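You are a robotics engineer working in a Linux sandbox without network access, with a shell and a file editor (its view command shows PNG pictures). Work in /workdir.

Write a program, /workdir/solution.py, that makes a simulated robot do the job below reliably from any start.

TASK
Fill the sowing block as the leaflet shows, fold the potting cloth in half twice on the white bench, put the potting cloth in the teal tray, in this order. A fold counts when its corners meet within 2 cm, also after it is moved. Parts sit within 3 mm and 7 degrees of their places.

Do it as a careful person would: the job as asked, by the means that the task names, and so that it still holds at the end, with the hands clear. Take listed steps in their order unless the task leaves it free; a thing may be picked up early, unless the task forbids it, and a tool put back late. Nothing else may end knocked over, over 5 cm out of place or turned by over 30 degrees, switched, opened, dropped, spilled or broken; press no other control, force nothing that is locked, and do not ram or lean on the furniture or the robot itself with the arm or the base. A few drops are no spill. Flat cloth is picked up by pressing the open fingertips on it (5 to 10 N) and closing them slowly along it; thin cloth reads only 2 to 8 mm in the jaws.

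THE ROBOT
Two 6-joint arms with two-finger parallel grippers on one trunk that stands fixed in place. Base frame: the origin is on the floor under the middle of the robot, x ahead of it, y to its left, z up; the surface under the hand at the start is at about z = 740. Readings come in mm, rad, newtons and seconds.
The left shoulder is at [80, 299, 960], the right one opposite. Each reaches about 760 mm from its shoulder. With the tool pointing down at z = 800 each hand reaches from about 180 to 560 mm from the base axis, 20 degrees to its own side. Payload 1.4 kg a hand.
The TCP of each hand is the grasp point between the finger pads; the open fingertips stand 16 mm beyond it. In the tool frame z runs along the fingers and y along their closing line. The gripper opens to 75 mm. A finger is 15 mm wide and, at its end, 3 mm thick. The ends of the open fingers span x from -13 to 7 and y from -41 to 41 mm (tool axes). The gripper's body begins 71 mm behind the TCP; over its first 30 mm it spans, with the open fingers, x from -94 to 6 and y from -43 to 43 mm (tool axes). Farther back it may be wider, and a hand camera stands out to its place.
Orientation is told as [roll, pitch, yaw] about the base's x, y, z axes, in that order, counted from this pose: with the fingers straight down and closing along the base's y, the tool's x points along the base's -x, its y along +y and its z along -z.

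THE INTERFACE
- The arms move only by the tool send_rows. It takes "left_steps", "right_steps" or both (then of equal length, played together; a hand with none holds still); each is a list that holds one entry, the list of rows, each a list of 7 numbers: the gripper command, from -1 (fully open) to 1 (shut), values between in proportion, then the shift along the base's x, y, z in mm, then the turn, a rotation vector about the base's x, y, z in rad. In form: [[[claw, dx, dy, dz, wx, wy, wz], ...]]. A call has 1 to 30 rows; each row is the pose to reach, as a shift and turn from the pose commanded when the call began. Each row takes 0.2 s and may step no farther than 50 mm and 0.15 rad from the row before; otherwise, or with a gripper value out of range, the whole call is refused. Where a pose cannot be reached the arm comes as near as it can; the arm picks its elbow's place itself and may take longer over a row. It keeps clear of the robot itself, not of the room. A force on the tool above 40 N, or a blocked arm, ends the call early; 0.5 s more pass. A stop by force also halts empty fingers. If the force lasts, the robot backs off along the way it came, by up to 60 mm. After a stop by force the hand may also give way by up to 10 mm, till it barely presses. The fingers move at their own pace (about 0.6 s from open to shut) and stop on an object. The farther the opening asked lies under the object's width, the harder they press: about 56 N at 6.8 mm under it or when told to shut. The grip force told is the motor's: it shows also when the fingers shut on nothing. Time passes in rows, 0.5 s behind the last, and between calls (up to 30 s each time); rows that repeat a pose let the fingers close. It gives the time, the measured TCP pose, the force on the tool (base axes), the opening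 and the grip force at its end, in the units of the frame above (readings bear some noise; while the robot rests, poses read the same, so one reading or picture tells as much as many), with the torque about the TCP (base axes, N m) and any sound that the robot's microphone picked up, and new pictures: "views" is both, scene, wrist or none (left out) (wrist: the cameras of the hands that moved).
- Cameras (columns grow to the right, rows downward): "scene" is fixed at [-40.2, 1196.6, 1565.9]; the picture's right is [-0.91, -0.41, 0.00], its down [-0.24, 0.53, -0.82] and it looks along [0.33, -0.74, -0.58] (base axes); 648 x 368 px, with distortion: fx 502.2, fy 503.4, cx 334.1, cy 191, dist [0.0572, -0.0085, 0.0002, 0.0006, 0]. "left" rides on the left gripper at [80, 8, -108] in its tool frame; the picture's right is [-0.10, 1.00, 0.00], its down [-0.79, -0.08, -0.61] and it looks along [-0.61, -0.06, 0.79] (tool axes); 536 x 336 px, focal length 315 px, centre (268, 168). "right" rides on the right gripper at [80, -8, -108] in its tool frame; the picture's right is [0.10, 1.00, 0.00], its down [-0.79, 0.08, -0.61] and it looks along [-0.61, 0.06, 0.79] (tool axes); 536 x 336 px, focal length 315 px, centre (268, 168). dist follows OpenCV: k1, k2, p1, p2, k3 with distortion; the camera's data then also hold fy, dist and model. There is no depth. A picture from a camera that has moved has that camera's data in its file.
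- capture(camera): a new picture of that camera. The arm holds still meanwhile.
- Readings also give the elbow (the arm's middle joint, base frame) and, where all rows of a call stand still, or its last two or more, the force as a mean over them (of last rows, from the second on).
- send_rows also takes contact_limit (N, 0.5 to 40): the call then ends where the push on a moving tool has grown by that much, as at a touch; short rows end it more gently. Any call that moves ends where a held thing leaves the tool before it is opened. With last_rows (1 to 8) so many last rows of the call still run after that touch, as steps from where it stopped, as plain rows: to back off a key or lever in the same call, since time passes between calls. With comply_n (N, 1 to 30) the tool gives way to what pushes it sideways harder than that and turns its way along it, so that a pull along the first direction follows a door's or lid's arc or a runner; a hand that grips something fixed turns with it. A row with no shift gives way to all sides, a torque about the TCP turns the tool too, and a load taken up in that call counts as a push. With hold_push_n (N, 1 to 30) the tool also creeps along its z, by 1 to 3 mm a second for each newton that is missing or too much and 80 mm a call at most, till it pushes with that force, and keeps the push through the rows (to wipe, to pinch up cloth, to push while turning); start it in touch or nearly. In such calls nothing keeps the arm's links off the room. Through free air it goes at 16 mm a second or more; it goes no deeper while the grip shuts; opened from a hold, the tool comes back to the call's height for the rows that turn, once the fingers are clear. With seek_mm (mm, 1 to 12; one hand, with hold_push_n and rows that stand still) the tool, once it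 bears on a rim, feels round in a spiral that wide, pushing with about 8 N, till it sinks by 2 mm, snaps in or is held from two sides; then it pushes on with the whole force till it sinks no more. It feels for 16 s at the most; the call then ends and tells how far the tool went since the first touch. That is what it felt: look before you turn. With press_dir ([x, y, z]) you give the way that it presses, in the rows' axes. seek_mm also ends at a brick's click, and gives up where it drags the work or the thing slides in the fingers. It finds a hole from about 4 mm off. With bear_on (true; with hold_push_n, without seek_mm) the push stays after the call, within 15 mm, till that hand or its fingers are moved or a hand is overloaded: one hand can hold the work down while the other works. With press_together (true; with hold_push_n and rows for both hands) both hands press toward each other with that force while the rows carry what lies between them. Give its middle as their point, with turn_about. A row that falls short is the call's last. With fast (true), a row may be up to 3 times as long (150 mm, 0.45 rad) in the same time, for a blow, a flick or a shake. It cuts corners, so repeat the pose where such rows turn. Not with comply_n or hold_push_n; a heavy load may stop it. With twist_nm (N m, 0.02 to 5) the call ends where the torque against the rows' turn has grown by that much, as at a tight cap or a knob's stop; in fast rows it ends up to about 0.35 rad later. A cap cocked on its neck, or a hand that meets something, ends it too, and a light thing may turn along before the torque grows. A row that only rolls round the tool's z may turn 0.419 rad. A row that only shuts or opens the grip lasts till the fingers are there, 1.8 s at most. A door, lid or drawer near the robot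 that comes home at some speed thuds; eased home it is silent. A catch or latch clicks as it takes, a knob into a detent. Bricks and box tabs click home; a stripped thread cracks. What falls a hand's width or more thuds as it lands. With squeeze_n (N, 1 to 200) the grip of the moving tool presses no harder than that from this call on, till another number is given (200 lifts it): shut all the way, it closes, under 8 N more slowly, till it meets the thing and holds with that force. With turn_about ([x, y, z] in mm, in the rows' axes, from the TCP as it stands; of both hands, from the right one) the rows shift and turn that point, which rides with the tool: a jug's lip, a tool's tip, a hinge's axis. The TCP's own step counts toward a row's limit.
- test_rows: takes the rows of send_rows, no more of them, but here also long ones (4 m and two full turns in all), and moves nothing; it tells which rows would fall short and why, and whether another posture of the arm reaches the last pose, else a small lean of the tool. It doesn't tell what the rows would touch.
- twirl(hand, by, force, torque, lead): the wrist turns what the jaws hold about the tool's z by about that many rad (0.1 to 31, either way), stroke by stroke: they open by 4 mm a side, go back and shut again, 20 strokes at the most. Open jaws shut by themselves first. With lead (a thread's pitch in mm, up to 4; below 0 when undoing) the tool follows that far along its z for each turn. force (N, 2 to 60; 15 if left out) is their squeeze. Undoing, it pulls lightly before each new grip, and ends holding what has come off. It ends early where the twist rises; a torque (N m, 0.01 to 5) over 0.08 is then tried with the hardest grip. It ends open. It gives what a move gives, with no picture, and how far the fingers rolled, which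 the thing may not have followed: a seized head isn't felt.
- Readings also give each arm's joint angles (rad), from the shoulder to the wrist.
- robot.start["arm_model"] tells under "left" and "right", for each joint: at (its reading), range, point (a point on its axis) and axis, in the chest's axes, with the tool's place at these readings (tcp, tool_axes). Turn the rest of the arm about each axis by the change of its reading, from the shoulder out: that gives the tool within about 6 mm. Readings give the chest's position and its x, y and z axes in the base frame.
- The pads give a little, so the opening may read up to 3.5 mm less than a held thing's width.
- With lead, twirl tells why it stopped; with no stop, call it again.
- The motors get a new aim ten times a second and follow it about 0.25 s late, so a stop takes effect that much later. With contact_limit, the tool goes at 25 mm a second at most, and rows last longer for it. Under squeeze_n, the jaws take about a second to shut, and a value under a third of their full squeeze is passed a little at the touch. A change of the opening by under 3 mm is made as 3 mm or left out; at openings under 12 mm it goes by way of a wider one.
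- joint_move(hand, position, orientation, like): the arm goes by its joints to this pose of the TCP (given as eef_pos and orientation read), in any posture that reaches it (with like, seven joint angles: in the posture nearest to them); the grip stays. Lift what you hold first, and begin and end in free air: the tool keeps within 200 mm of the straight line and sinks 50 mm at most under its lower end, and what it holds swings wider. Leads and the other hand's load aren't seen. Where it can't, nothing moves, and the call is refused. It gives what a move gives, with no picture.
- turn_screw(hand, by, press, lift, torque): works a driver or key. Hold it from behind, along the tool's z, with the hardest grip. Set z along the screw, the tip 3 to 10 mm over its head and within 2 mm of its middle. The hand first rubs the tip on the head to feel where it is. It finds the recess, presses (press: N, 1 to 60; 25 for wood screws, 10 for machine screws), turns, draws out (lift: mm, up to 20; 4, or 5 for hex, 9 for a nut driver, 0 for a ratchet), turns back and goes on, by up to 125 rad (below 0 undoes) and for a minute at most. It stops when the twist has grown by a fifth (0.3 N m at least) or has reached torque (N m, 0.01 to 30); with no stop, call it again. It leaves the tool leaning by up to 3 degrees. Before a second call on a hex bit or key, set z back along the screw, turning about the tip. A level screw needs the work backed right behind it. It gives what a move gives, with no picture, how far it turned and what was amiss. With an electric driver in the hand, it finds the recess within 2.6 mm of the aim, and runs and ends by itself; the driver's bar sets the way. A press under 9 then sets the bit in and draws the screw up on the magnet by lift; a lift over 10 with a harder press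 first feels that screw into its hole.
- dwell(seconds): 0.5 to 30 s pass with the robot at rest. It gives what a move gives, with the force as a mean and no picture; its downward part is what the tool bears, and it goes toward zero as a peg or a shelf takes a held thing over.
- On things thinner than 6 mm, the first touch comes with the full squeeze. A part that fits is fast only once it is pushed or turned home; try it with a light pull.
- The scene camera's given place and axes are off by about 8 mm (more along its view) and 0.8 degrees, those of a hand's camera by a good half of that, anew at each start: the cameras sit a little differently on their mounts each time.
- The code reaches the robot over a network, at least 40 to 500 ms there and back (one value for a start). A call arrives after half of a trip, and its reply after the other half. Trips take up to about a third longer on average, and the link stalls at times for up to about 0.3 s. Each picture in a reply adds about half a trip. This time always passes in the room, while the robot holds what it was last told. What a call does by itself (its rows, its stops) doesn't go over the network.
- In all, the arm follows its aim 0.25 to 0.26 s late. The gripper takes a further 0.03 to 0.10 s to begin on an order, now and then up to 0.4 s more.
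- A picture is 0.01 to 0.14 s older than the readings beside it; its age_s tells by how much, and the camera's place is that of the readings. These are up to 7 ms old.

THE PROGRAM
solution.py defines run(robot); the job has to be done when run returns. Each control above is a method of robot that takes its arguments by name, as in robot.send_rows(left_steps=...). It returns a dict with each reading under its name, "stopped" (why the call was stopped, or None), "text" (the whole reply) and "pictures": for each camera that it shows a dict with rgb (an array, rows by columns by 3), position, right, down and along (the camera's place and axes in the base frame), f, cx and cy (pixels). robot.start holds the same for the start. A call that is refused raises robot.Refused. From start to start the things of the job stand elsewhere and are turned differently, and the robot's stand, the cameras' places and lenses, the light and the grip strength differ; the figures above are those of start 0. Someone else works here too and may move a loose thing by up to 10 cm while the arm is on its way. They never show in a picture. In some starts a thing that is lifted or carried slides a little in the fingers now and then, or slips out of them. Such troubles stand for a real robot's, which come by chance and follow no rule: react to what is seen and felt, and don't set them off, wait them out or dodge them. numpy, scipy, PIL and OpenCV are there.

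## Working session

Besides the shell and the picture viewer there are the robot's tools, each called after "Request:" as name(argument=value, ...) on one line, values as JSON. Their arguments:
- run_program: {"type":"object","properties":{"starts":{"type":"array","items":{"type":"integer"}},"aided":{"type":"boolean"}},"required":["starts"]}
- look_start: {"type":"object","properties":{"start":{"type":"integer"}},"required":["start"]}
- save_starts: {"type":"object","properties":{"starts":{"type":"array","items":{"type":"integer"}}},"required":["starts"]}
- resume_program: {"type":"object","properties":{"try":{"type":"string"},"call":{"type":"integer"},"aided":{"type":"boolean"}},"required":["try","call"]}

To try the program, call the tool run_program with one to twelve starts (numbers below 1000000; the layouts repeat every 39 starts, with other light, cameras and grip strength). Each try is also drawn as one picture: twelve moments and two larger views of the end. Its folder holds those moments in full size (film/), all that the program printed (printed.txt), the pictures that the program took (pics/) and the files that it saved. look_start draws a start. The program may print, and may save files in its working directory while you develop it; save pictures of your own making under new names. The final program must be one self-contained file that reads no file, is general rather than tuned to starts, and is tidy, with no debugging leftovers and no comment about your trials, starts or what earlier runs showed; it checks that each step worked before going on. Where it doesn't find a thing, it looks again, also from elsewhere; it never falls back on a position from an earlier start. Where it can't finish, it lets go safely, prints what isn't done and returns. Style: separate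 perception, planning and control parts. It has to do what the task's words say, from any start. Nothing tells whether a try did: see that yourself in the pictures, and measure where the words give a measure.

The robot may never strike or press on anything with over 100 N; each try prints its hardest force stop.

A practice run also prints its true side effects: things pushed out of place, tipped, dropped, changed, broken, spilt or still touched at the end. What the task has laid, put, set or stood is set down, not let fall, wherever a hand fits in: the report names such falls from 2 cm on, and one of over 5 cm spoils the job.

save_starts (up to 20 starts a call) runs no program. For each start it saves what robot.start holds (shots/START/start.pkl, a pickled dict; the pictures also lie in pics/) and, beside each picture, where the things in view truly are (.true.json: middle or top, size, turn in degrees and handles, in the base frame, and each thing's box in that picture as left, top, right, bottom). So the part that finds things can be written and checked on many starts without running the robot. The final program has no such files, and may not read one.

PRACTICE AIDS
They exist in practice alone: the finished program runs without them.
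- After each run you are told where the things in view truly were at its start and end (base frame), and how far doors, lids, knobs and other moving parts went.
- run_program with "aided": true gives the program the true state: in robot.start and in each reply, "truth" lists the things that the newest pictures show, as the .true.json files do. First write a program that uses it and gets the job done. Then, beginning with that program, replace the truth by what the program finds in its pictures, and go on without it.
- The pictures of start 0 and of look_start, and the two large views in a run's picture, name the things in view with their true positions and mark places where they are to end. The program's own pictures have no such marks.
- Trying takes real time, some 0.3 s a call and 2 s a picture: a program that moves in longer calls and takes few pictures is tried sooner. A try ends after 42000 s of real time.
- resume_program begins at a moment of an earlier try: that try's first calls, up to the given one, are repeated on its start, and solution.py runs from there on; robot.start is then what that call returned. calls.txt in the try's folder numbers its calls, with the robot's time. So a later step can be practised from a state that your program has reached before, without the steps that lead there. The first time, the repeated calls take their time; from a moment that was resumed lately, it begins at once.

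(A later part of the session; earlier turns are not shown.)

```bash
cd /workdir; cat src/00_head.py src/10_things.py src/28_seecloth.py src/60_control.py
```

```text
"""Fill the sowing block, fold the potting cloth twice and put it in the teal tray.

Lengths are in mm and angles in rad. Poses are 4x4 matrices, in the base frame unless said otherwise.
The file runs from geometry and the models of the things through perception, planning and control to the job.
"""
import itertools
from dataclasses import dataclass
from functools import partial

import cv2
import numpy as np
from scipy.optimize import least_squares
from scipy.spatial.transform import Rotation

DEG = np.pi / 180
UP = np.array([0.0, 0.0, 1.0])


class Failure(Exception):
    """A step that did not work."""


# ======================================================================================================
# Geometry
# ======================================================================================================

def rot(vector):
    return Rotation.from_rotvec(vector).as_matrix()


def rotvec(matrix):
    return Rotation.from_matrix(matrix).as_rotvec()


def unit(vectors):
    return vectors / np.maximum(np.linalg.norm(vectors, axis=-1, keepdims=True), 1e-9)


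def wrap(angle):
    return (angle + np.pi) % (2 * np.pi) - np.pi


def heading(vector):
    return np.arctan2(vector[..., 1], vector[..., 0])


def grid_of(*axes):
    """All combinations of the values on the axes, one to a row."""
    return np.stack(np.meshgrid(*axes, indexing="ij"), -1).reshape(-1, len(axes)).astype(float)


def about(axis, angles):
    """Turns about a coordinate axis, for one angle or an array of them."""
    i, j = (axis + 1) % 3, (axis + 2) % 3
    turns = np.zeros(np.shape(angles) + (3, 3))
    turns[..., axis, axis] = 1
    turns[..., i, i] = turns[..., j, j] = np.cos(angles)
    turns[..., j, i] = np.sin(angles)
    turns[..., i, j] = -np.sin(angles)
    return turns


def pose_of(position, axes=np.eye(3)):
    position = np.asarray(position, float)
    pose = np.zeros(np.broadcast_shapes(position.shape[:-1], axes.shape[:-2]) + (4, 4))
    pose[..., :3, :3], pose[..., :3, 3], pose[..., 3, 3] = axes, position, 1
    return pose


def apply(pose, points):
    """Points given in the pose's frame, in the outer frame; a stack of poses gives a stack of points."""
    points = np.asarray(points, float)
    origin = pose[..., :3, 3] if points.ndim == 1 else pose[..., None, :3, 3]
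    return points @ np.swapaxes(pose[..., :3, :3], -1, -2) + origin


def nudged(pose, twist):
    """The pose shifted by twist[:3] and turned about its own origin by twist[3:], in outer axes."""
    return pose_of(pose[..., :3, 3] + twist[..., :3], rot(twist[..., 3:]) @ pose[..., :3, :3])


def twist_between(start, end):
    turn = end[..., :3, :3] @ np.swapaxes(start[..., :3, :3], -1, -2)
    return np.concatenate([end[..., :3, 3] - start[..., :3, 3], rotvec(turn)], -1)


def shifted(pose, shift):
    return pose_of(pose[..., :3, 3] + shift, pose[..., :3, :3])


def tool_pose(position, yaw=0.0, tilt=0.0, lean=0.0):
    """Fingers down and closing across the yaw; tilt points them ahead, lean to the left."""
    return pose_of(position, about(2, yaw) @ about(0, lean) @ about(1, np.pi - np.asarray(tilt)))


def poses_between(start, end, step, turn=0.11):
    """Evenly spaced poses after start up to end."""
    twist = twist_between(start, end)
    size = np.linalg.norm(twist.reshape(-1, 2, 3), axis=2) / [step, turn]
    return np.array([nudged(start, twist * share) for share in np.linspace(0, 1, int(size.max()) + 2)[1:]])


class Kinematics:
    """An arm as heading, shoulder, elbow, wrist pitch, wrist swing and roll; works on stacks of poses."""

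    LIMITS = np.array([[-2.4, 2.4], [-1.45, 1.95], [0.36, 2.7], [-1.2, 1.72], [-1.45, 1.45], [-1.93, 1.93]])

    def __init__(self, start, side):
        model = start["arm_model"][side]
        points, axes = np.array(model["point"]), np.array(model["axis"])
        wrist = points[5] + axes[5] * ((points[6] - points[5]) @ axes[5])
        self.base = np.array(start["chest position"]) + [points[0, 0], points[0, 1], points[1, 2]]
        self.setback = np.linalg.norm((points[1] - points[0])[:2])
        self.links = np.linalg.norm([points[3] - points[1], points[4] - points[3], wrist - points[4]], axis=1)
        self.hand = np.array(model["tool_axes"]) @ (model["tcp"] - wrist)

    def chain(self, joints):
        """The places of shoulder, elbow, wrist pitch joint and wrist centre."""
        pitch = np.cumsum(joints[..., 1:4], -1)
        zero = np.zeros_like(pitch[..., :1])
        out = self.setback + np.cumsum(np.concatenate([zero, self.links * np.sin(pitch)], -1), -1)
        up = np.cumsum(np.concatenate([zero, self.links * np.cos(pitch)], -1), -1)
        return self.base + np.stack([out * np.cos(joints[..., :1]), out * np.sin(joints[..., :1]), up], -1)

    def forward(self, joints):
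        axes = (about(2, joints[..., 0]) @ about(1, joints[..., 1:4].sum(-1))
                @ about(0, joints[..., 4]) @ about(2, joints[..., 5]))
        return pose_of(self.chain(joints)[..., 3, :] + axes @ self.hand, axes)

    def inverse(self, pose):
        wrist = apply(pose, -self.hand) - self.base
        bearing = heading(wrist)
        axes = about(2, -bearing) @ pose[..., :3, :3]
        pitch = np.arctan2(axes[..., 0, 2], axes[..., 2, 2]) % (2 * np.pi)
        swing = -np.arcsin(np.clip(axes[..., 1, 2], -1, 1))
        roll = np.arctan2(axes[..., 1, 0], axes[..., 1, 1])
        upper, fore, last = self.links
        out = np.hypot(wrist[..., 0], wrist[..., 1]) - self.setback - last * np.sin(pitch)
        up = wrist[..., 2] - last * np.cos(pitch)
        elbow = np.arccos(np.clip((out**2 + up**2 - upper**2 - fore**2) / (2 * upper * fore), -1, 1))
        shoulder = np.arctan2(out, up) - np.arctan2(fore * np.sin(elbow), upper + fore * np.cos(elbow))
        return np.stack([bearing, shoulder, elbow, pitch - shoulder - elbow, swing, roll], -1)

    def levers(self, joints):
        """How hard the hand's weight turns each joint, in units of a 300 mm lever."""
        pose, chain = self.forward(joints), self.chain(joints)
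        arms = apply(pose, [-44.0, 0.0, -130.0])[..., None, :] - chain
        plane = about(2, joints[..., 0])
        swing_axis = (plane @ about(1, joints[..., 1:4].sum(-1)))[..., 0]
        axes = np.stack([plane[..., 1]] * 3 + [swing_axis], -2)
        levers = np.zeros(joints.shape)
        levers[..., 1:5] = (np.cross(arms, -UP) * axes).sum(-1) / 300
        return levers


# ======================================================================================================
# The things: hand, block and parts
# ======================================================================================================

BENCH = 740.0
TRUNK_MIDDLE, TRUNK_HALF = np.array([0.0, 0.0, 827.0]), np.array([160.0, 430.0, 33.0])


def line_points(start, end, step):
    """Points along a line, away from its ends, and its direction at each."""
    start, end = np.asarray(start, float), np.asarray(end, float)
    count = max(2, int(np.linalg.norm(end - start) / step))
    shares = np.arange(1, count + 1)[:, None] / (count + 1)
    return start + (end - start) * shares, np.tile(unit(end - start), (count, 1))


def box_distance(points, half):
    """Distance from points to a box around the origin; below zero inside."""
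    beyond = np.abs(points) - half
    return np.linalg.norm(np.maximum(beyond, 0), axis=-1) + np.minimum(beyond.max(-1), 0)


def joined(pieces):
    return tuple(np.concatenate(column) for column in zip(*pieces))


class Hand:
    """The gripper's shape in the tool frame."""

    OPEN = 75.0
    TIP = 16.0
    FINGER_OUTLINE = np.array([[6.4, 23, -50], [6, 7.2, -11.3], [5.9, 2.4, 16], [5, 0, 16], [-5.2, 0, 16],
                               [-17.2, 0, 2.9], [-40.7, 0, -33]])

    @classmethod
    def outline(cls, gap):
        corners = [(cls.FINGER_OUTLINE + [0, gap / 2, 0]) * [1, side, 1] for side in (1, -1)]
        return joined(line_points(a, b, 2.5) for finger in corners for a, b in zip(finger, finger[1:]))

    @classmethod
    def hulls(cls, gap):
        """Convex pieces that together cover what the hand's own camera sees of it."""
        tip = [[6, 0, 16], [6, 2.4, 16], [-5.2, 0, 16], [-17.2, 0, 2.9], [6, 7.2, -11.3], [6, 0, -11.3], [-27, 0, -12]]
        root = [[6, 7.2, -11.3], [6, 0, -11.3], [-27, 0, -12], [6.4, 23, -50], [6.4, 24, -70], [6, 0, -70], [-65, 0, -70]]
        plate = grid_of([8, -30], [-70, 70], [-63, -75])
        return [(np.array(piece) + [0, gap / 2, 0]) * [1, side, 1] for piece in (tip, root) for side in (1, -1)] + [plate]

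    @classmethod
    def balls(cls, gap):
        """Rows of x, y, z and radius that fill the fingers, the body and the camera."""
        rows = []
        for z in (14.5, 9, 2, -6, -15, -25, -36, -48, -58):
            back = np.interp(z, [-47, -33, -14, 4, 16], [-88, -58, -38, -19, -7])
            radius = np.interp(z, [-50, -11, 16], [23, 7.2, 2.6]) / 2
            for x in np.linspace(back + radius, 6 - radius, int((6 - back) / (4 + radius)) + 1):
                rows += [[x, side * (gap / 2 + radius), z, radius] for side in (1, -1)]
        rows += [[x, y, -77, 15] for x in (-82, -57, -32, -7) for y in (-42, -14, 14, 42)]
        rows += [[x, 0, -122, 9] for x in (0, 18, 36, 54, 72)]
        return np.array(rows + [[90, 0, -122, 24], [-44, 0, -115, 36], [-44, 0, -185, 70]])

    @classmethod
    def on_tips(cls, tips, axes):
        """Tool poses with the fingers' ends over the given points and their lowest corner at that height."""
        corners = apply(pose_of(np.zeros(3), axes), grid_of([-5.2, 5.9], [-4, 4], [0]))
        return pose_of(tips - axes[..., 2] * cls.TIP - corners[..., 2].min(-1)[..., None] * UP, axes)


class Block:
    """The sowing block. Its frame lies in the middle of its top, with y toward the colour marks."""

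    HALF = np.array([128.0, 58.0])
    HEIGHT = 28.0
    TOP = BENCH + HEIGHT
    CHAMFER = 1.2
    HOLE_DEPTH = 18.0
    HOLES = np.array([[x, y, 0.0] for y in (30, -30) for x in (-102, -51, 0, 51, 102)])
    BORES = np.array([24, 24, 24, 24, 24, 38, 32, 28, 31, 26]) / 2
    CORNERS = np.c_[HALF * [[-1, -1], [1, -1], [1, 1], [-1, 1]], np.zeros(4)]

    @classmethod
    def outline(cls, eye):
        """The edges seen from a point: points and directions."""
        pieces = []
        for a, b in zip(cls.CORNERS, np.roll(cls.CORNERS, -1, 0)):
            pieces.append(line_points(a, b, 4))
            if (eye - a) @ np.cross(b - a, UP) > 0:
                pieces.append(line_points(a - cls.HEIGHT * UP, b - cls.HEIGHT * UP, 4))
        for hole in cls.HOLES[:5]:
            mark = hole + [[-12, 16.5, 0.2], [12, 16.5, 0.2], [12, 25, 0.2], [-12, 25, 0.2]]
            pieces += [line_points(a, b, 3) for a, b in zip(mark, np.roll(mark, -1, 0))]
        turns = about(2, np.arange(32) * np.pi / 16)
        for hole, bore in zip(cls.HOLES, cls.BORES):
            inner = hole + turns[..., 0] * bore - cls.CHAMFER * UP
            covered = ((eye - inner) * turns[..., 0]).sum(1) > (eye - inner)[:, 2]
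            pieces.append((np.where(covered[:, None], hole + turns[..., 0] * (bore + cls.CHAMFER), inner), turns[..., 1]))
        return joined(pieces)

    @classmethod
    def hull(cls):
        return np.r_[cls.CORNERS, cls.CORNERS - cls.HEIGHT * UP]

    @classmethod
    def distance(cls, points):
        """Distance from points in the block's frame to its body."""
        return box_distance(points + cls.HEIGHT / 2 * UP, np.r_[cls.HALF, cls.HEIGHT / 2])


class Outline:
    """A level rectangle by half its size, with five stations on each side from +x round to -y; bulges move them outward."""

    def __init__(self, half, bulges=0.0, sides=(0, 1, 2, 3)):
        self.half = np.array(half, float)
        self.normals = np.repeat(about(2, np.array(sides) * np.pi / 2)[..., 0], 5, 0)
        along = np.cross(UP, self.normals) * np.tile([-0.9, -0.45, 0, 0.45, 0.9], len(sides))[:, None]
        self.points = (self.normals + along) * np.r_[half, 0] + self.normals * np.reshape(bulges, (-1, 1))


class Cloth:
    """The potting cloth with its wavy hem: open, folded once and folded twice. The last fold lies at -x of its frame."""

    TOP = BENCH + 1
    OPEN = Outline([171, 162], [[1, 0, 7, 2, 1], [-5, -12, -8, -7, 0], [1, -10, -6, -6, 2], [-1, -1, 8, 5, 5]])
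    STRIP = Outline([84, 162])
    PACKET = Outline([81, 85])
    END = Outline([30, 84], sides=(0, 1, 3))


class Tray:
    """The teal tray. Its frame lies on the bench under its middle."""

    INNER = np.array([107.0, 117.0])
    OUTER = Outline(INNER + 4)
    FLOOR, RIM = BENCH + 4, BENCH + 25


def frame_at(position, yaw):
    """A level pose on the open cloth's top."""
    position = np.asarray(position, float)
    return pose_of(np.concatenate([position[..., :2], np.full(position.shape[:-1] + (1,), Cloth.TOP)], -1), about(2, yaw))


def place_of(frame):
    """The x, y and yaw of a level frame."""
    return np.r_[frame[:2, 3], heading(frame[:3, 0])]


# ======================================================================================================
# Perception: the bench from above, the cloth and the tray
# ======================================================================================================

class Chart:
    """Pictures laid onto a level plane: how much each spot looks like cloth, like the tray and like the bare bench.

    sights are pairs of a view and a mask of its usable pixels. Close and steep rays count most.
    """

    CELL = 2.0
    SPOTS = grid_of(np.arange(120, 860, CELL), np.arange(-720, 360, CELL)).reshape(370, 540, 2)

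    def __init__(self, sights, height):
        spots = np.dstack([self.SPOTS, np.full(self.SPOTS.shape[:2], height)])
        total, weight = 0.0, 1e-12
        for view, usable in sights:
            pixels, rays = view.project(spots), view.camera[:3, 3] - spots
            share = (sample(usable, pixels) > 0.99) * (300 / np.linalg.norm(rays, axis=2))**6 * unit(rays)[..., 2]**12
            colours = np.dstack([soft(view.red, 0.05, 0.38), soft(-view.red, 0.1, 0.4),
                                 soft(np.hypot(view.red, view.blue), 0.16, 0.08) * soft(view.light, 0.2, 0.35)])
            total, weight = total + share[..., None] * sample(colours, pixels), weight + share
        self.cloth, self.teal, self.bare = cv2.split((total / weight[..., None]).astype(np.float32))
        self.seen = (weight > 1e-7).astype(np.float32)

    def at(self, layer, points):
        return sample(layer, ((points[..., :2] - self.SPOTS[0, 0]) / self.CELL)[..., ::-1])

    def largest(self, mask):
        """The places of the mask's largest patch."""
        count, labels, stats, _ = cv2.connectedComponentsWithStats(cv2.morphologyEx(mask.astype(np.uint8), cv2.MORPH_OPEN, np.ones((3, 3))))
        return self.SPOTS[labels == 1 + stats[1:, cv2.CC_STAT_AREA].argmax()] if count > 1 else np.zeros((0, 2))

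    def borders(self, layer, points, normals, reach=30):
        """How far out along its normal from each point the layer ends; not a number where that is not seen."""
        steps = np.arange(-reach, reach) + 0.5
        across = np.cross(normals, UP)[:, None, None] * np.array([-4, 0, 4])[:, None, None]
        lines = points[:, None, None] + normals[:, None, None] * steps[:, None] + across
        values, seen = self.at(layer, lines).mean(1), self.at(self.seen, lines).min(1) > 0.99
        first = ((values < 0.5) | ~seen).argmax(1)
        near = np.abs(np.arange(len(steps)) + 0.5 - first[:, None]) < 4
        offsets = first - 4 + (values * near).sum(1) - reach
        return np.where((first >= 4) & (seen | ~near).all(1), offsets, np.nan)

    def fit(self, layer, outline, frame):
        """Move a level frame till the outline lies on the layer's border."""
        slopes = np.c_[outline.normals[:, :2], np.cross(outline.points, outline.normals)[:, 2] / 100]
        for reach in (50, 40, 30):
            offsets = self.borders(layer, apply(frame, outline.points), outline.normals @ frame[:3, :3].T, reach)
            known = ~np.isnan(offsets)
            step = least_squares(lambda step: np.r_[slopes[known] @ step - offsets[known], step / 20], np.zeros(3), loss="soft_l1", f_scale=2).x
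            frame = frame @ pose_of([*step[:2], 0], about(2, step[2] / 100))
        return Trace(outline, frame, offsets - slopes @ step)

    def find(self, layer, outline, edge, yaw=None):
        """The outline fitted to the layer's largest patch on the bench, turned about as given or else as fits best."""
        places = self.largest((layer > 0.7) & (self.SPOTS[..., 0] > edge))
        if len(places) * self.CELL**2 < 6000:
            return None
        middle, _, angle = cv2.minAreaRect(places.astype(np.float32))
        yaws = angle * DEG + np.arange(4) * np.pi / 2
        if yaw is not None:
            yaws = [yaws[np.abs(wrap(yaws - yaw)).argmin()]]
        return min((self.fit(layer, outline, frame_at(middle, turn)) for turn in yaws), key=lambda trace: trace.misfit)

    def front_edge(self):
        """The x of the bench's front edge, as far as the robot's trunk leaves it in sight."""
        band = np.abs(self.SPOTS[0, :, 1] + 150) < 350
        bare, seen = (layer[:, band].sum(1) for layer in (self.bare, self.seen * (1 - self.teal)))
        gain = np.cumsum(0.35 * seen - bare)[self.SPOTS[:, 0, 0] < 400]
        return max(self.SPOTS[gain.argmax(), 0, 0], TRUNK_HALF[0])


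@dataclass
class Trace:
    """An outline where it was seen, with how far the border lies outside each of its stations."""

    outline: Outline
    frame: np.ndarray
    offsets: np.ndarray

    @property
    def seen(self):
        return np.mean(~np.isnan(self.offsets))

    @property
    def misfit(self):
        return np.mean(np.minimum(np.nan_to_num(np.abs(self.offsets), nan=10), 20))

    @property
    def points(self):
        return apply(self.frame, self.outline.points + self.outline.normals * np.nan_to_num(self.offsets)[:, None])


# ======================================================================================================
# Control
# ======================================================================================================

class Arm:
    """One arm's readings and commands. The command leads the wanted joints by the lag that friction causes.

    The load is a list of hulls in the tool frame.
    """

    FRICTION = np.array([1.5, 4.0, 2.0, 0.7, 1.0, 1.2]) / 1000
    STIFFNESS = np.array([80.0, 80.0, 80.0, 12.0, 12.0, 12.0]) * 1000

    def __init__(self, start, side):
        self.side, self.rig = side, Rig(start, side)
        self.kinematics = self.rig.kinematics
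        self.touching = True
        self.read(start)
        self.take_stock()
        self.opening, self.load = self.gap, []

    def read(self, reply):
        self.joints = self.kinematics.inverse(read_pose(reply, self.side))
        self.gap = reply[self.side + "_finger_gap"]
        self.force = np.array(reply[self.side + "_contact_force"])
        if not self.touching:
            self.lag = self.command - self.joints

    def take_stock(self):
        """Go on from where the arm stands, as the robot does after a call that ended early."""
        self.command, self.lag, self.drift = self.joints, np.zeros(6), np.zeros(6)

    @property
    def pose(self):
        return self.rig.tool(self.joints)

    @property
    def balls(self):
        return arm_balls(self.kinematics, self.joints)

    @property
    def wanted(self):
        return self.command - self.lag

    @property
    def goal(self):
        return self.rig.tool(self.wanted)

    def bearing(self, joints, force):
        """How far the soft joints must be led past their values for the fingertips to press down with a force."""
        def height(values):
            return apply(self.kinematics.forward(values), Hand.TIP * UP)[..., 2]

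        return force * (height(joints)[..., None] - height(joints[..., None, :] + 1e-4 * np.eye(6))) / 1e-4 / self.STIFFNESS

    def rows(self, commands, gaps):
        origin = self.kinematics.forward(self.command)
        return [[float(np.clip(1 - 2 * gap / Hand.OPEN, -1, 1)), *map(float, twist_between(origin, pose))]
                for pose, gap in zip(self.kinematics.forward(commands), gaps)]


class Body:
    """Moves the arms and takes their pictures."""

    def __init__(self, robot):
        self.robot = robot
        self.left, self.right = self.arms = Arm(robot.start, "left"), Arm(robot.start, "right")

    def other(self, arm):
        return self.right if arm is self.left else self.left

    def read(self, reply):
        for arm in self.arms:
            arm.read(reply)
        return reply

    @staticmethod
    def in_rows(ways):
        """The ways at one length, with joint values put in where a step is too long for a row."""
        count = max(len(way) for way in ways.values())
        full = np.array([np.r_[[arm.wanted], way, np.repeat(way[-1:], count - len(way), 0)] for arm, way in ways.items()])
        poses = np.array([arm.kinematics.forward(way) for arm, way in zip(ways, full)])
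        steps = twist_between(poses[:, :-1].reshape(-1, 4, 4), poses[:, 1:].reshape(-1, 4, 4)).reshape(len(ways), count, 2, 3)
        parts = (np.linalg.norm(steps, axis=3) / [44, 0.135]).max((0, 2)).astype(int) + 1
        full = np.concatenate([np.linspace(full[:, k], full[:, k + 1], part + 1)[1:] for k, part in enumerate(parts)])
        return {arm: full[:, k] for k, arm in enumerate(ways)}, len(full)

    def play(self, ways, gaps=None, rest=0, touching=False, **options):
        """Lead arms through wanted joint values while their fingers go evenly to new gaps.

        Tells whether all rows ran. In free air the lag is measured anew at the end.
        """
        ways, count = self.in_rows(ways)
        tracks = {}
        for arm, way in ways.items():
            way = np.r_[way, np.repeat(way[-1:], rest, 0)]
            ahead = way[np.minimum(np.arange(len(way)) + 1, len(way) - 1)] - np.r_[[arm.wanted], way[:-1]]
            lags = []
            for step in ahead:
                drift = np.where(np.abs(step) > 0.0004, np.sign(step), arm.drift)
                arm.lag, arm.drift = arm.lag + arm.FRICTION * (drift - arm.drift), drift
                lags.append(arm.lag)
            gap = (gaps or {}).get(arm, arm.opening)
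            tracks[arm] = way + lags, np.interp(np.arange(1, len(way) + 1), [0, count], [arm.opening, gap])
        for first in range(0, count + rest, 30):
            part = {arm: (commands[first:first + 30], widths[first:first + 30]) for arm, (commands, widths) in tracks.items()}
            steps = {arm.side + "_steps": [arm.rows(*part[arm])] for arm in part}
            reply = self.robot.send_rows(views="none", **steps, **options)
            for arm, (commands, widths) in part.items():
                arm.command, arm.opening, arm.touching = commands[-1], widths[-1], touching
            self.read(reply)
            if reply["stopped"] or "out of reach" in reply["text"]:
                for arm in part:
                    arm.take_stock()
                return False
        return True

    def allows(self, arm, poses):
        """Whether the robot finds these tool poses within its reach and clear of itself."""
        rows = arm.rows(arm.rig.joints_for(poses), [arm.opening] * len(poses))
        return "short" not in self.robot.test_rows(**{arm.side + "_steps": [rows]})["text"]

    def follow_all(self, courses, step=30.0, gaps=None, **options):
        """Move tools in straight lines through equally many poses each, in step with each other."""
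        stops = np.array([[arm.goal, *poses] for arm, poses in courses.items()])
        lines = np.concatenate([poses_between(stops[:, k], stops[:, k + 1], step) for k in range(stops.shape[1] - 1)])
        return self.play({arm: arm.rig.joints_for(lines[:, k]) for k, arm in enumerate(courses)}, gaps, **options)

    def follow(self, arm, poses, step=30.0, **options):
        return self.follow_all({arm: poses}, step, **options)

    def travel(self, arm, joints, gap=None):
        """Go from one raised posture to another."""
        if np.abs(joints - arm.wanted).max() < 0.02 and gap in (None, arm.opening):
            return True
        way = high_way(arm.kinematics, arm.wanted, joints, arm.load, self.other(arm).balls)
        return self.play({arm: way}, None if gap is None else {arm: gap}, rest=1)

    def settle(self, arm, pose, point, across=0.6, upright=2.0, tries=6):
        """Correct the arm till a point that rides with the tool is where the pose puts it; tells whether it is.

        Small level misses are left to the wrist, whose friction throws the tool off least.
        """
        for _ in range(tries):
            miss = apply(arm.pose, point) - apply(pose, point)
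            say('   settle',miss,twist_between(pose,arm.pose)[3:]/DEG)  # DEV
            if np.hypot(*miss[:2]) < across and abs(miss[2]) < upright:
                return True
            steps = np.eye(6)[3:5] * 0.001
            slopes = (apply(arm.rig.tool(arm.joints + steps), point) - apply(arm.pose, point)).T
            turns = np.linalg.solve(slopes[:2], -0.85 * miss[:2])
            if abs(miss[2] + slopes[2] @ turns) < upright and np.abs(turns).max() < 25:
                self.play({arm: (arm.wanted + turns @ steps)[None]}, rest=1)
            else:
                self.follow(arm, [nudged(arm.pose, 0.8 * twist_between(arm.pose, pose))], 3.0, rest=1)
        return False

    def grip(self, arm, gap, force=200):
        """Open or shut the fingers, and tell the gap that they reach."""
        self.play({arm: arm.wanted[None]}, {arm: gap}, rest=1, touching=True, squeeze_n=force)
        return arm.gap

    def look(self, arm):
        """A picture taken at rest."""
        for _ in range(3):
            before = arm.pose
            self.read(self.robot.dwell(seconds=0.5))
            if np.abs(twist_between(before, arm.pose) * [1, 1, 1, 150, 150, 150]).max() < 1.0:
                break
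        other = [centre + radius * grid_of(*[[-1, 1]] * 3) for centre, radius in zip(*self.other(arm).balls)]
        return View(self.robot.capture(camera=arm.side)["pictures"][arm.side], arm.rig, arm.joints, arm.gap, arm.load, other)
```

```bash
cd /workdir; cat src/70_survey.py src/74_fill.py; cat dev/x4.py; cat dev/fake.py; cat dev/lg.sh; grep -v '^CALS' dev/cals.py | cut -c1-220 | head -30
```

```text
# ======================================================================================================
# The job
# ======================================================================================================

class Workplace:
    """What is known of the things on the bench, and the looking that keeps it up to date."""

    def __init__(self, robot):
        self.body = Body(robot)
        self.left, self.right = self.body.arms
        self.lookouts = {arm: Lookouts(arm.rig) for arm in self.body.arms}
        self.block, self.places, self.seated = None, {}, []
        self.first_views = [View(robot.start["pictures"][arm.side], arm.rig, arm.joints, arm.gap) for arm in self.body.arms]

    def park(self, arm):
        side = np.sign(arm.kinematics.base[1])
        self.body.travel(arm, arm.kinematics.inverse(tool_pose([270, side * 520, 980], side * 0.5, 0.1)))

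    def look_from(self, arm, joints, gap=0.0):
        self.body.travel(arm, joints, None if arm.load else gap)
        return self.body.look(arm)

    def fit_mounts(self):
        for arm, view in zip(self.body.arms, self.first_views):
            others = iter(self.lookouts[arm].covering(np.array([[400, arm.kinematics.base[1], BENCH]]), Hand.OPEN, 3))
            while not arm.rig.fit_mount(view):
                joints = next(others, None)
                if joints is None:
                    raise Failure(f"the {arm.side} camera does not show its fingers")
                view = self.look_from(arm, joints, Hand.OPEN)

    def sight_block(self, view):
        """The empty block in a picture of a camera that may be some degrees off; None if it is not there."""
        def fits():
            if self.block is not None:
                yield align([(view, view.free)], Block.outline, self.block, spread_of(25, 4 * DEG), (9, 6, 4, 3, 2, 1.5))
                yaws = heading(self.block[:3, 0]) + np.arange(-12, 13, 3) * DEG
                for pitch in (0, 4, -4, 8, -8):
                    view.place(pitch * DEG)
                    yield find_block(view, lambda pose: view.free, self.block[:2, 3], 60, yaws)
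            for pitch in (0, 5, -5):
                view.place(pitch * DEG)
                yield find_block(view, lambda pose: view.free, np.array([590, 330]), 240, np.arange(0, 180, 4) * DEG, (0, np.pi))

        return next((fit for fit in fits() if fit.support > 0.72 and fit.count > 200), None)

    def survey(self):
        """Find the block and calibrate both arms on it; gives the left camera's pictures."""
        self.fit_mounts()
        sightings, views = [], []

        def note(view):
            views.append(view)
            fit = self.sight_block(view)
            if fit is not None:
                sightings.append(Sighting(view, fit, sightings[-1].stay if sightings else 0))
                self.block, misses = calibrate(sightings)
                if misses[-1] > 7 and len(sightings) > 1:
                    sightings[-1].stay += 1
                    self.block, misses = calibrate(sightings)
                say('block',round(fit.support,2),fit.count,'stay',sightings[-1].stay,'misses',misses.round(1))  # DEV

        self.park(self.right)
        area = grid_of(np.arange(450, 760, 40), np.arange(120, 600, 40), [Block.TOP])
        for joints in self.lookouts[self.left].covering(area, 0.0, 5):
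            if self.block is None:
                note(self.look_from(self.left, joints))
        if self.block is None:
            raise Failure("the sowing block was not found")
        for arm in self.body.arms:
            taken = [arm.joints]
            while (missing := 7 - sum(sighting.rig is arm.rig for sighting in sightings)) > 0:
                if len(taken) > 20:
                    raise Failure(f"the {arm.side} camera does not recognise the sowing block")
                postures = self.lookouts[arm].spread(apply(self.block, np.r_[Block.HOLES, Block.CORNERS]), 0.0, missing, taken)
                taken += postures
                for joints in shortest_tour(arm.joints, postures):
                    note(self.look_from(arm, joints))
            self.park(arm)
        self.sightings=sightings  # DEV
        for view in views:
            view.place()
        return [view for view in views if view.rig is self.left.rig]


    def obstacles(self, *without):
        places = {**self.places, **{part: seat_of(self.block, part) for part in self.seated}}
        return Obstacles(self.block, {part: pose for part, pose in places.items() if part not in without})

    def usable(self, view, part=None, before=None, block=None):
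        """The pixels that neither the load nor another known part covers; with before, only parts nearer than that count."""
        eye = view.camera[:3, 3]
        reach = np.inf if before is None else np.linalg.norm(before - eye)
        places = {**self.places, **{other: seat_of(self.block if block is None else block, other) for other in self.seated}}
        hulls = [other.hull(pose) for other, pose in places.items() if other is not part and np.linalg.norm(pose[:3, 3] - eye) < reach]
        return view.free_of(hulls + [apply(view.tool, hull) for hull in view.load])

    def find_part(self, part, views, fallen):
        """The best fit and its rating for a part that stands on the bench or, if fallen, stands or lies anywhere."""
        spots = grid_of(np.arange(165, 800, 5), np.arange(-120, 680, 5), [BENCH])
        on_block = Block.distance(apply(np.linalg.inv(self.block), spots + 10 * UP)) < 0
        spots[on_block, 2] = Block.TOP
        sights = [(view, self.usable(view, part)) for view in views]
        count = 10 if "milky" in part.materials else 4
        found = search_part(sights, part, pose_of(spots if fallen else spots[~on_block]), spread_of([5, 5, 0.5], 0.5 * DEG), count)
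        if fallen and found[1] < 0.6:
            poses = np.concatenate([pose_of(spots[k % 2::2], about(2, k * np.pi / 12)) @ part.lying() for k in range(24)])
            lying = search_part(sights[-6:], part, poses, spread_of([5, 5, 2], 5 * DEG), count)
            found = max(found, lying, key=lambda entry: entry[1])
        say('found',part.name,found[0].pose[:3,3],found[0].pose[:3,2],round(found[1],2))  # DEV
        return found

    def look_over(self, points, count, taken=()):
        arm = self.left
        postures = self.lookouts[arm].covering(points, arm.gap if arm.load else 0.0, count, [view.joints for view in taken], arm.load)
        return [self.look_from(arm, joints) for joints in shortest_tour(arm.joints, postures)]

    def look_for_parts(self, views=(), fallen=False, held=None):
        """Look the bench over till all loose parts are found, closer and from other sides where one is in doubt."""
        self.places, views = {}, list(views)
        area = grid_of(np.arange(170, 720, 30), np.arange(40, 620, 30), [BENCH + 40])
        views += self.look_over(area, 5, views)
        for needed in (0.56, 0.52, 0.47, 0.42):
            doubts = []
            for part in sorted(PARTS, key=lambda part: "milky" in part.materials):
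                if part not in [*self.seated, *self.places, held]:
                    fit, rating = self.find_part(part, views, fallen or needed < 0.55)
                    if rating > needed:
                        self.places[part] = fit.pose
                    else:
                        doubts.append(part.hull(fit.pose))
            if not doubts:
                return
            views += self.look_over(area * [1, 1.25, 1] - [0, 130, 0], 3, views) + self.look_over(np.concatenate(doubts), 2, views)

    def look_for_block(self):
        """Find the block near where it was, with whatever sits in it."""
        views = []
        for count in range(5):
            around = self.block[:3, 3] + level_shifts(120 + 20 * count, 30)
            views += self.look_over(around, 1, views)
            view = views[-1]
            yaws = heading(self.block[:3, 0]) + np.arange(-45, 46, 3) * DEG

            def usable_at(pose):
                return self.usable(view, block=pose_of([0, 0, 0]) if pose is None else pose)

            fit = align([(view, usable_at(self.block))], Block.outline, self.block, spread_of(5, DEG), (9, 6, 4, 3, 2, 1.5))
            if fit.support < 0.7:
                fit = find_block(view, usable_at, self.block[:2, 3], 140, yaws)
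            say('block again',fit.pose[:3,3],round(fit.support,2),fit.count); mark(view,'block',Block.outline,fit.pose)  # DEV
            if fit.support > 0.7 and fit.count > 100:
                self.block = levelled(fit.pose)
                return views
        raise Failure("the sowing block was not found again")

    def check_seated(self):
        """Look at the block from three sides and strike off the parts that do not sit in their holes."""
        views = self.look_for_block()
        views += self.look_over(apply(self.block, Block.HOLES + 30 * UP), 3, views)
        for part in list(self.seated):
            seat = seat_of(self.block, part)
            sights = [(view, self.usable(view, part, seat[:3, 3])) for view in views]
            fit, rating = fit_part(sights, part, seat, spread_of(2, DEG), Block.HOLE_DEPTH + 2)
            miss = twist_between(seat, fit.pose)
            say('seated',part.name,miss/[1,1,1,DEG,DEG,DEG],round(fit.support,2),round(rating,2))  # DEV
            if rating < 0.3 or np.linalg.norm(miss[:3]) > 6:
                self.seated.remove(part)
        return views

    def refit_part(self, part, view):
        """The part's pose in a close picture, or as known if too little of it shows; raises if it is not there."""
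        pose = self.obstacles().places[part]
        usable = self.usable(view, part, pose[:3, 3])
        if shown_share(view, usable, part, pose) < 0.4:
            say('  refit',part.name,'hidden'); mark(view,'part',part.outline,pose,usable)  # DEV
            return pose
        sunk = (Block.HOLE_DEPTH + 2) * (part in self.seated)
        guess = snap(view, usable, lambda eye: part.outline(eye, sunk), pose, level_shifts(7, 0.5))[0]
        fit, rating = fit_part([(view, usable)], part, guess, spread_of([2, 2, 0.7], DEG if pose[2, 2] > 0.95 else 3 * DEG), sunk)
        say('  refit',part.name,twist_between(pose,fit.pose)/[1,1,1,DEG,DEG,DEG],round(rating,2),round(fit.support,2),fit.count); mark(view,'part',part.outline,fit.pose,usable)  # DEV
        if fit.support < 0.42 or rating < 0.22:
            raise Failure(f"the {part.name} is not where it was")
        upright = fit.pose[2, 2] > np.cos(2 * DEG)
        return pose_of(fit.pose[:3, 3]) if upright else fit.pose

    def refit_block(self, view):
        """The block's pose in a close picture, which also updates its place; raises if it is not where it was."""
        usable = self.usable(view)
        fit = align([(view, usable)], Block.outline, self.block, spread_of([2, 2, 0.4], np.array([0.15, 0.15, 0.5]) * DEG), (9, 6, 4, 3, 2, 1.5))
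        say('  block',twist_between(self.block,fit.pose)/[1,1,1,DEG,DEG,DEG],round(fit.support,2),fit.count); mark(view,'block',Block.outline,fit.pose,usable)  # DEV
        if fit.support < 0.5:
            raise Failure("the block is not where it was")
        self.block = levelled(fit.pose)
        return fit.pose


class Filling:
    """Puts the parts into the block with the left hand."""

    SQUEEZE = 35.0
    AIMS = (0.0, 2.5, -2.5)

    def __init__(self, workplace):
        self.workplace, self.body, self.arm = workplace, workplace.body, workplace.left
        self.part = self.gripped = self.held = self.aside_from = None
        self.misses = 0

    def router(self, part, *ignored):
        return Router(self.arm.rig, self.workplace.obstacles(part, *ignored), part)

    def allows(self, way):
        return self.body.allows(self.arm, way.poses[::-1])

    def plan_take(self, part):
        """The part to take and the way to it: the wanted one, or else a neighbour that stands in the way."""
        places = self.workplace.places
        if part not in places:
            raise Failure(f"the {part.name} was not found")
        self.aside_from = None
        for way in filter(self.allows, self.router(part).takes(places[part])):
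            return part, way
        self.aside_from = places[part][:3, 3]
        near = sorted(set(places) - {part}, key=lambda other: np.linalg.norm(places[other][:3, 3] - self.aside_from))[:4]
        for other in sorted(near, key=lambda other: not any(self.router(part, other).takes(places[part]))):
            for way in filter(self.allows, self.router(other).takes(places[other], self.aside_from)):
                return other, way
        raise Failure(f"the hand cannot get at the {part.name}")

    def look_at(self, points, way):
        """A picture of the points from the top of a way, or from near it."""
        arm = self.arm
        gap = arm.gap if arm.load else way.gap
        joints = self.workplace.lookouts[arm].near(points, gap, arm.rig.joints_for(way.poses[-1]), arm.load)
        return self.workplace.look_from(arm, joints, gap)

    def descend(self, poses):
        self.body.travel(self.arm, self.arm.rig.joints_for(poses[-1]))
        self.body.follow(self.arm, poses[-2::-1], 14.0, rest=1)

    def withdraw(self, poses):
        """Go up a way from the present height on."""
        above = poses[poses[:, 2, 3] > self.arm.pose[2, 3] + 2]
        if len(above):
            self.body.follow(self.arm, above, 14.0, rest=1)

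    def note_hold(self, part, held):
        self.part, self.held = part, held
        self.arm.load = [part.hull(held)] if part else []

    def take(self, part, way):
        body, arm, workplace = self.body, self.arm, self.workplace
        planned = workplace.places[part]
        say('take',part.name,way.poses[0][:3,3],'yaw',round(heading(-way.poses[0][:3,0])/DEG),'slant',round(way.slant/DEG),'room',round(way.room),'gap',way.gap)  # DEV

        def poses_after(view):
            workplace.places[part] = workplace.refit_part(part, view)
            return shifted(way.poses, apply(workplace.places[part], part.grip * UP) - apply(planned, part.grip * UP))

        poses = poses_after(self.look_at(part.hull(planned), way))
        try:
            self.descend(poses[3:])
            poses = poses_after(body.look(arm))
            body.follow(arm, poses[2::-1], 10.0, rest=1)
            body.settle(arm, poses[0], [0, 0, 0], 1.8, 3.0)
            gap = body.grip(arm, 0.0, self.SQUEEZE)
            if abs(gap - jaw_gap(part, part.grip) + 2) > 6:
                body.grip(arm, way.gap)
                raise Failure(f"the fingers missed the {part.name}")
            self.gripped = centred(np.linalg.inv(arm.pose) @ workplace.places.pop(part), part.grip)
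            say('  gap',gap,'held',self.gripped[:3,3])  # DEV
            self.note_hold(part, self.gripped)
        finally:
            self.withdraw(poses)

    def check_hold(self, view):
        """Update how the part lies in the fingers; raises if it has left them."""
        part = self.part
        if view.gap < 8:
            self.note_hold(None, None)
            raise Failure(f"the {part.name} slipped out of the fingers")
        self.note_hold(part, fit_held(view, part, self.gripped))
        change = twist_between(self.gripped, self.held)
        if np.linalg.norm(change[:3]) > 3.5 or abs(change[4]) > 4 * DEG:
            self.gripped = self.held
        view.load = self.arm.load

    def put(self):
        body, arm, workplace, part = self.body, self.arm, self.workplace, self.part
        self.check_hold(body.look(arm))
        router = self.router(part)
        place, way = next((put for put in router.puts(self.held, self.aside_from) if self.allows(put[1])), (None, None))
        if way is None:
            raise Failure(f"there is no place for the {part.name}")
        in_hole = place is router.seat
        say('put',part.name,in_hole,way.poses[0][:3,3],'yaw',round(heading(-way.poses[0][:3,0])/DEG),'slant',round(way.slant/DEG),'room',round(way.room))  # DEV
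        aim = self.AIMS[self.misses % len(self.AIMS)] * unit(way.poses[0, :3, 0] * [1, 1, 0])

        def poses_after(view):
            self.check_hold(view)
            goal = shifted(seat_of(workplace.refit_block(view), part), aim) if in_hole else place
            return shifted(placing(way.poses[0], self.held, goal), way.poses[:, :3, 3] - way.poses[0, :3, 3])

        sought = apply(workplace.block, np.r_[Block.HOLES, Block.CORNERS]) if in_hole else part.hull(place)
        poses = poses_after(self.look_at(sought, way))
        try:
            self.descend(poses[2:])
            poses = poses_after(body.look(arm))
            self.lower(poses, in_hole)
            body.grip(arm, way.gap)
            self.note_hold(None, None)
            self.misses = 0
            if in_hole:
                workplace.seated.append(part)
            else:
                workplace.places[part] = place
            self.withdraw(poses[:3])
            workplace.refit_part(part, body.look(arm))
        finally:
            self.withdraw(poses)

    def lower(self, poses, in_hole):
        """Set the held part down the last stretch of a way; raises if it stays on the hole's rim."""
        body, arm, foot = self.body, self.arm, self.held[:3, 3]

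        def sinks(height, radius=0.0):
            goal = shifted(poses[0], height * UP)
            ring = shifted(goal, about(2, np.arange(9 if radius else 0) * np.pi / 4) @ [radius, 0, 0])
            body.follow(arm, [*ring, goal], 4.0, rest=1, touching=True)
            say('  down',height,radius,apply(arm.pose, foot) - apply(goal, foot),arm.force)  # DEV
            return apply(arm.pose, foot)[2] - apply(goal, foot)[2] < 8.5

        if in_hole:
            body.settle(arm, shifted(poses[2], -2 * UP), foot, 0.8, 4.0)
        entered = not in_hole or any(sinks(6, radius) for radius in (0, 2.5, 5))
        if not (entered and sinks(-3)) and in_hole:
            self.misses += 1
            raise Failure(f"the {self.part.name} does not go into its hole")

    def review(self):
        """Find anew where everything is."""
        views = self.workplace.check_seated()
        self.workplace.look_for_parts(views, fallen=True, held=self.part)

    def run(self):
        """Seat the parts in the leaflet's order, and go over them again at the end."""
        workplace, troubles = self.workplace, 0
        for _ in range(60):
            wanted = [part for part in PARTS if part not in workplace.seated]
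            if not wanted:
                self.review()
                if len(workplace.seated) == len(PARTS):
                    return
                continue
            try:
                misses = self.misses
                if self.part is None:
                    self.take(*self.plan_take(wanted[0]))
                self.put()
            except Failure as trouble:
                say('TROUBLE',trouble)  # DEV
                troubles += 1
                if troubles > 12:
                    raise
                if self.misses == misses:
                    self.review()
        raise Failure("the block does not get full")
def run(robot):
    robot=Recorder(robot); t=time.time()
    W=Workplace(robot); views=W.survey()
    pickle.dump(dict(block=W.block,rigs={a.side:(a.rig.errors,a.rig.mount) for a in W.body.arms}),open('cal.pkl','wb'))
    try: W.look_for_parts(views); Filling(W).run(); say('DONE',time.time()-t)
    except Exception: say('FAILED',traceback.format_exc())
    W.park(W.left)
"""dry run of solution.py with a perfect robot and an ideal cloth"""
import sys,os,numpy as np,pickle; sys.path.insert(0,'/workdir'); from common import *
LAY=pickle.load(open('/workdir/dev/layouts.pkl','rb')); os.makedirs('/tmp/fk',exist_ok=True); os.chdir('/tmp/fk')
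import solution as S
class Fake:
    Refused=ValueError
    def __init__(s,n):
        s.start=dict(load(n)); s.T=truth(n); s.start['truth']=list(s.T.values()); s.t=0
        s.P={a:S.read_pose(s.start,a) for a in ('left','right')}; s.g={a:75. for a in s.P}; s.k={a:S.Kinematics(s.start,a) for a in s.P}; s.wr=999
    def reply(s):
        r=dict(stopped=None,text='',time_s=s.t,truth=list(s.T.values()),pictures={})
        for a,P in s.P.items(): r.update({a+'_eef_pos':P[:3,3].tolist(),a+'_orientation':Rot.from_matrix(P[:3,:3]@S.about(1,-np.pi)).as_euler('xyz').tolist(),a+'_finger_gap':max(s.g[a],2.),a+'_contact_force':[0,0,0]})
        return r
    def send_rows(s,**k):
        ways={}
        for a in s.P:
            if a+'_steps' in k:
                rows=np.array(k[a+'_steps'][0]); d=np.diff(np.r_[np.zeros((1,6)),rows[:,1:]],axis=0); R=Rot.from_rotvec(np.r_[np.zeros((1,3)),rows[:,4:]])
                assert np.linalg.norm(d[:,:3],axis=1).max()<=50.01 and (R[1:]*R[:-1].inv()).magnitude().max()<=.1501,('step',a,np.linalg.norm(d[:,:3],axis=1).max(),(R[1:]*R[:-1].inv()).magnitude().max())
                ways[a]=S.nudged(s.P[a],rows[:,1:]); s.P[a]=ways[a][-1]; s.g[a]=(1-rows[-1,0])*37.5; n=len(rows)
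        d=S.room_between(*[S.arm_balls(s.k[a],s.k[a].inverse(ways.get(a,s.P[a][None]))) for a in s.P]); s.wr=min(s.wr,d.min()); d.min()<10 and print("CLOSE",S._CLOCK[0],d.argmin(),n,round(d.min()),end=" |")
        s.t+=n*.2+.5; return s.reply()
    def dwell(s,seconds): s.t+=seconds; return s.reply()
    def test_rows(s,**k): return dict(text='fine')
    def capture(s,camera): return dict(pictures={camera:s.start['pictures'][camera]})
if __name__=='__main__':
    tr=lambda o,f:S.Trace(o,f,np.zeros(20)); um=S.Watch.unmoved
    S.Watch.find_cloth=lambda s,o,f:(s.look_over(S.apply(f,o.points),1),tr(o,f))[1]; S.Watch.find_tray=lambda s,v=():None; S.Watch.unmoved=lambda *a:True; S.Watch.far_end=lambda s,f:f
    S.say=lambda *a: print(*a,end=' |') if str(a[0]).strip().startswith(tuple(os.environ.get('K','haul,slide,STOP').split(','))) else None
    for n in map(int,sys.argv[1:]):
        l=LAY[n%39]; C=l['C']; c=C.mean(0); t=l['tray'] or [c[0],c[1]-320,-90]
        def survey(s): s.edge=max(160,l['edge']); s.tray=tr(S.Tray.OUTER,S.frame_at(t[:2],t[2]*S.DEG)); return tr(S.Cloth.OPEN,S.frame_at(c,S.heading(C[0]+C[3]-C[1]-C[2])-np.pi/2))
        S.Watch.survey=survey; S._CLOCK[:]=0,0; r=S.Recorder(Fake(n)); W=S.Workplace(r); W.block=S.pose_of([*l['block'][:2],768],S.about(2,l['block'][2]*S.DEG)); print(n,np.round(t),end=' ')
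        try: S.Folding(W).run()
        except S.Failure as e: print('FAIL',e,end='')
        print(round(S._CLOCK[1]))
#!/bin/bash
# lg.sh RUN [pattern] : compact logs
for d in /workdir/runs/$1_start*; do echo "== ${d##*_start}"; grep -v settle $d/log.txt | grep -E "${2:-.}" | cut -c1-${3:-170} | sed 's/^\[[0-9]* [0-9]*s\] *//; s/SHOT //; s/; the commanded.*//'; done
def begin(robot):
    robot=Recorder(robot); W=Workplace(robot); st=robot.start; here=np.array(st['left_eef_pos']+st['right_eef_pos'])
    c=[v for k,v in CALS.items() if np.abs(here-k).max()<2]
    if c:
        W.number,B,rigs=c[0]; W.block=np.array(B)
        for a in W.body.arms:
            a.rig.errors,m=map(np.array,rigs[a.side]); a.rig.mount=pose_of(m[:3,3],rot(rotvec(m[:3,:3])))
        W.views=[]
    else: W.views=W.survey(); W.number=None
    pickle.dump(dict(block=W.block,rigs={a.side:(a.rig.errors,a.rig.mount) for a in W.body.arms}),open('cal.pkl','wb'))
    return robot,W
```

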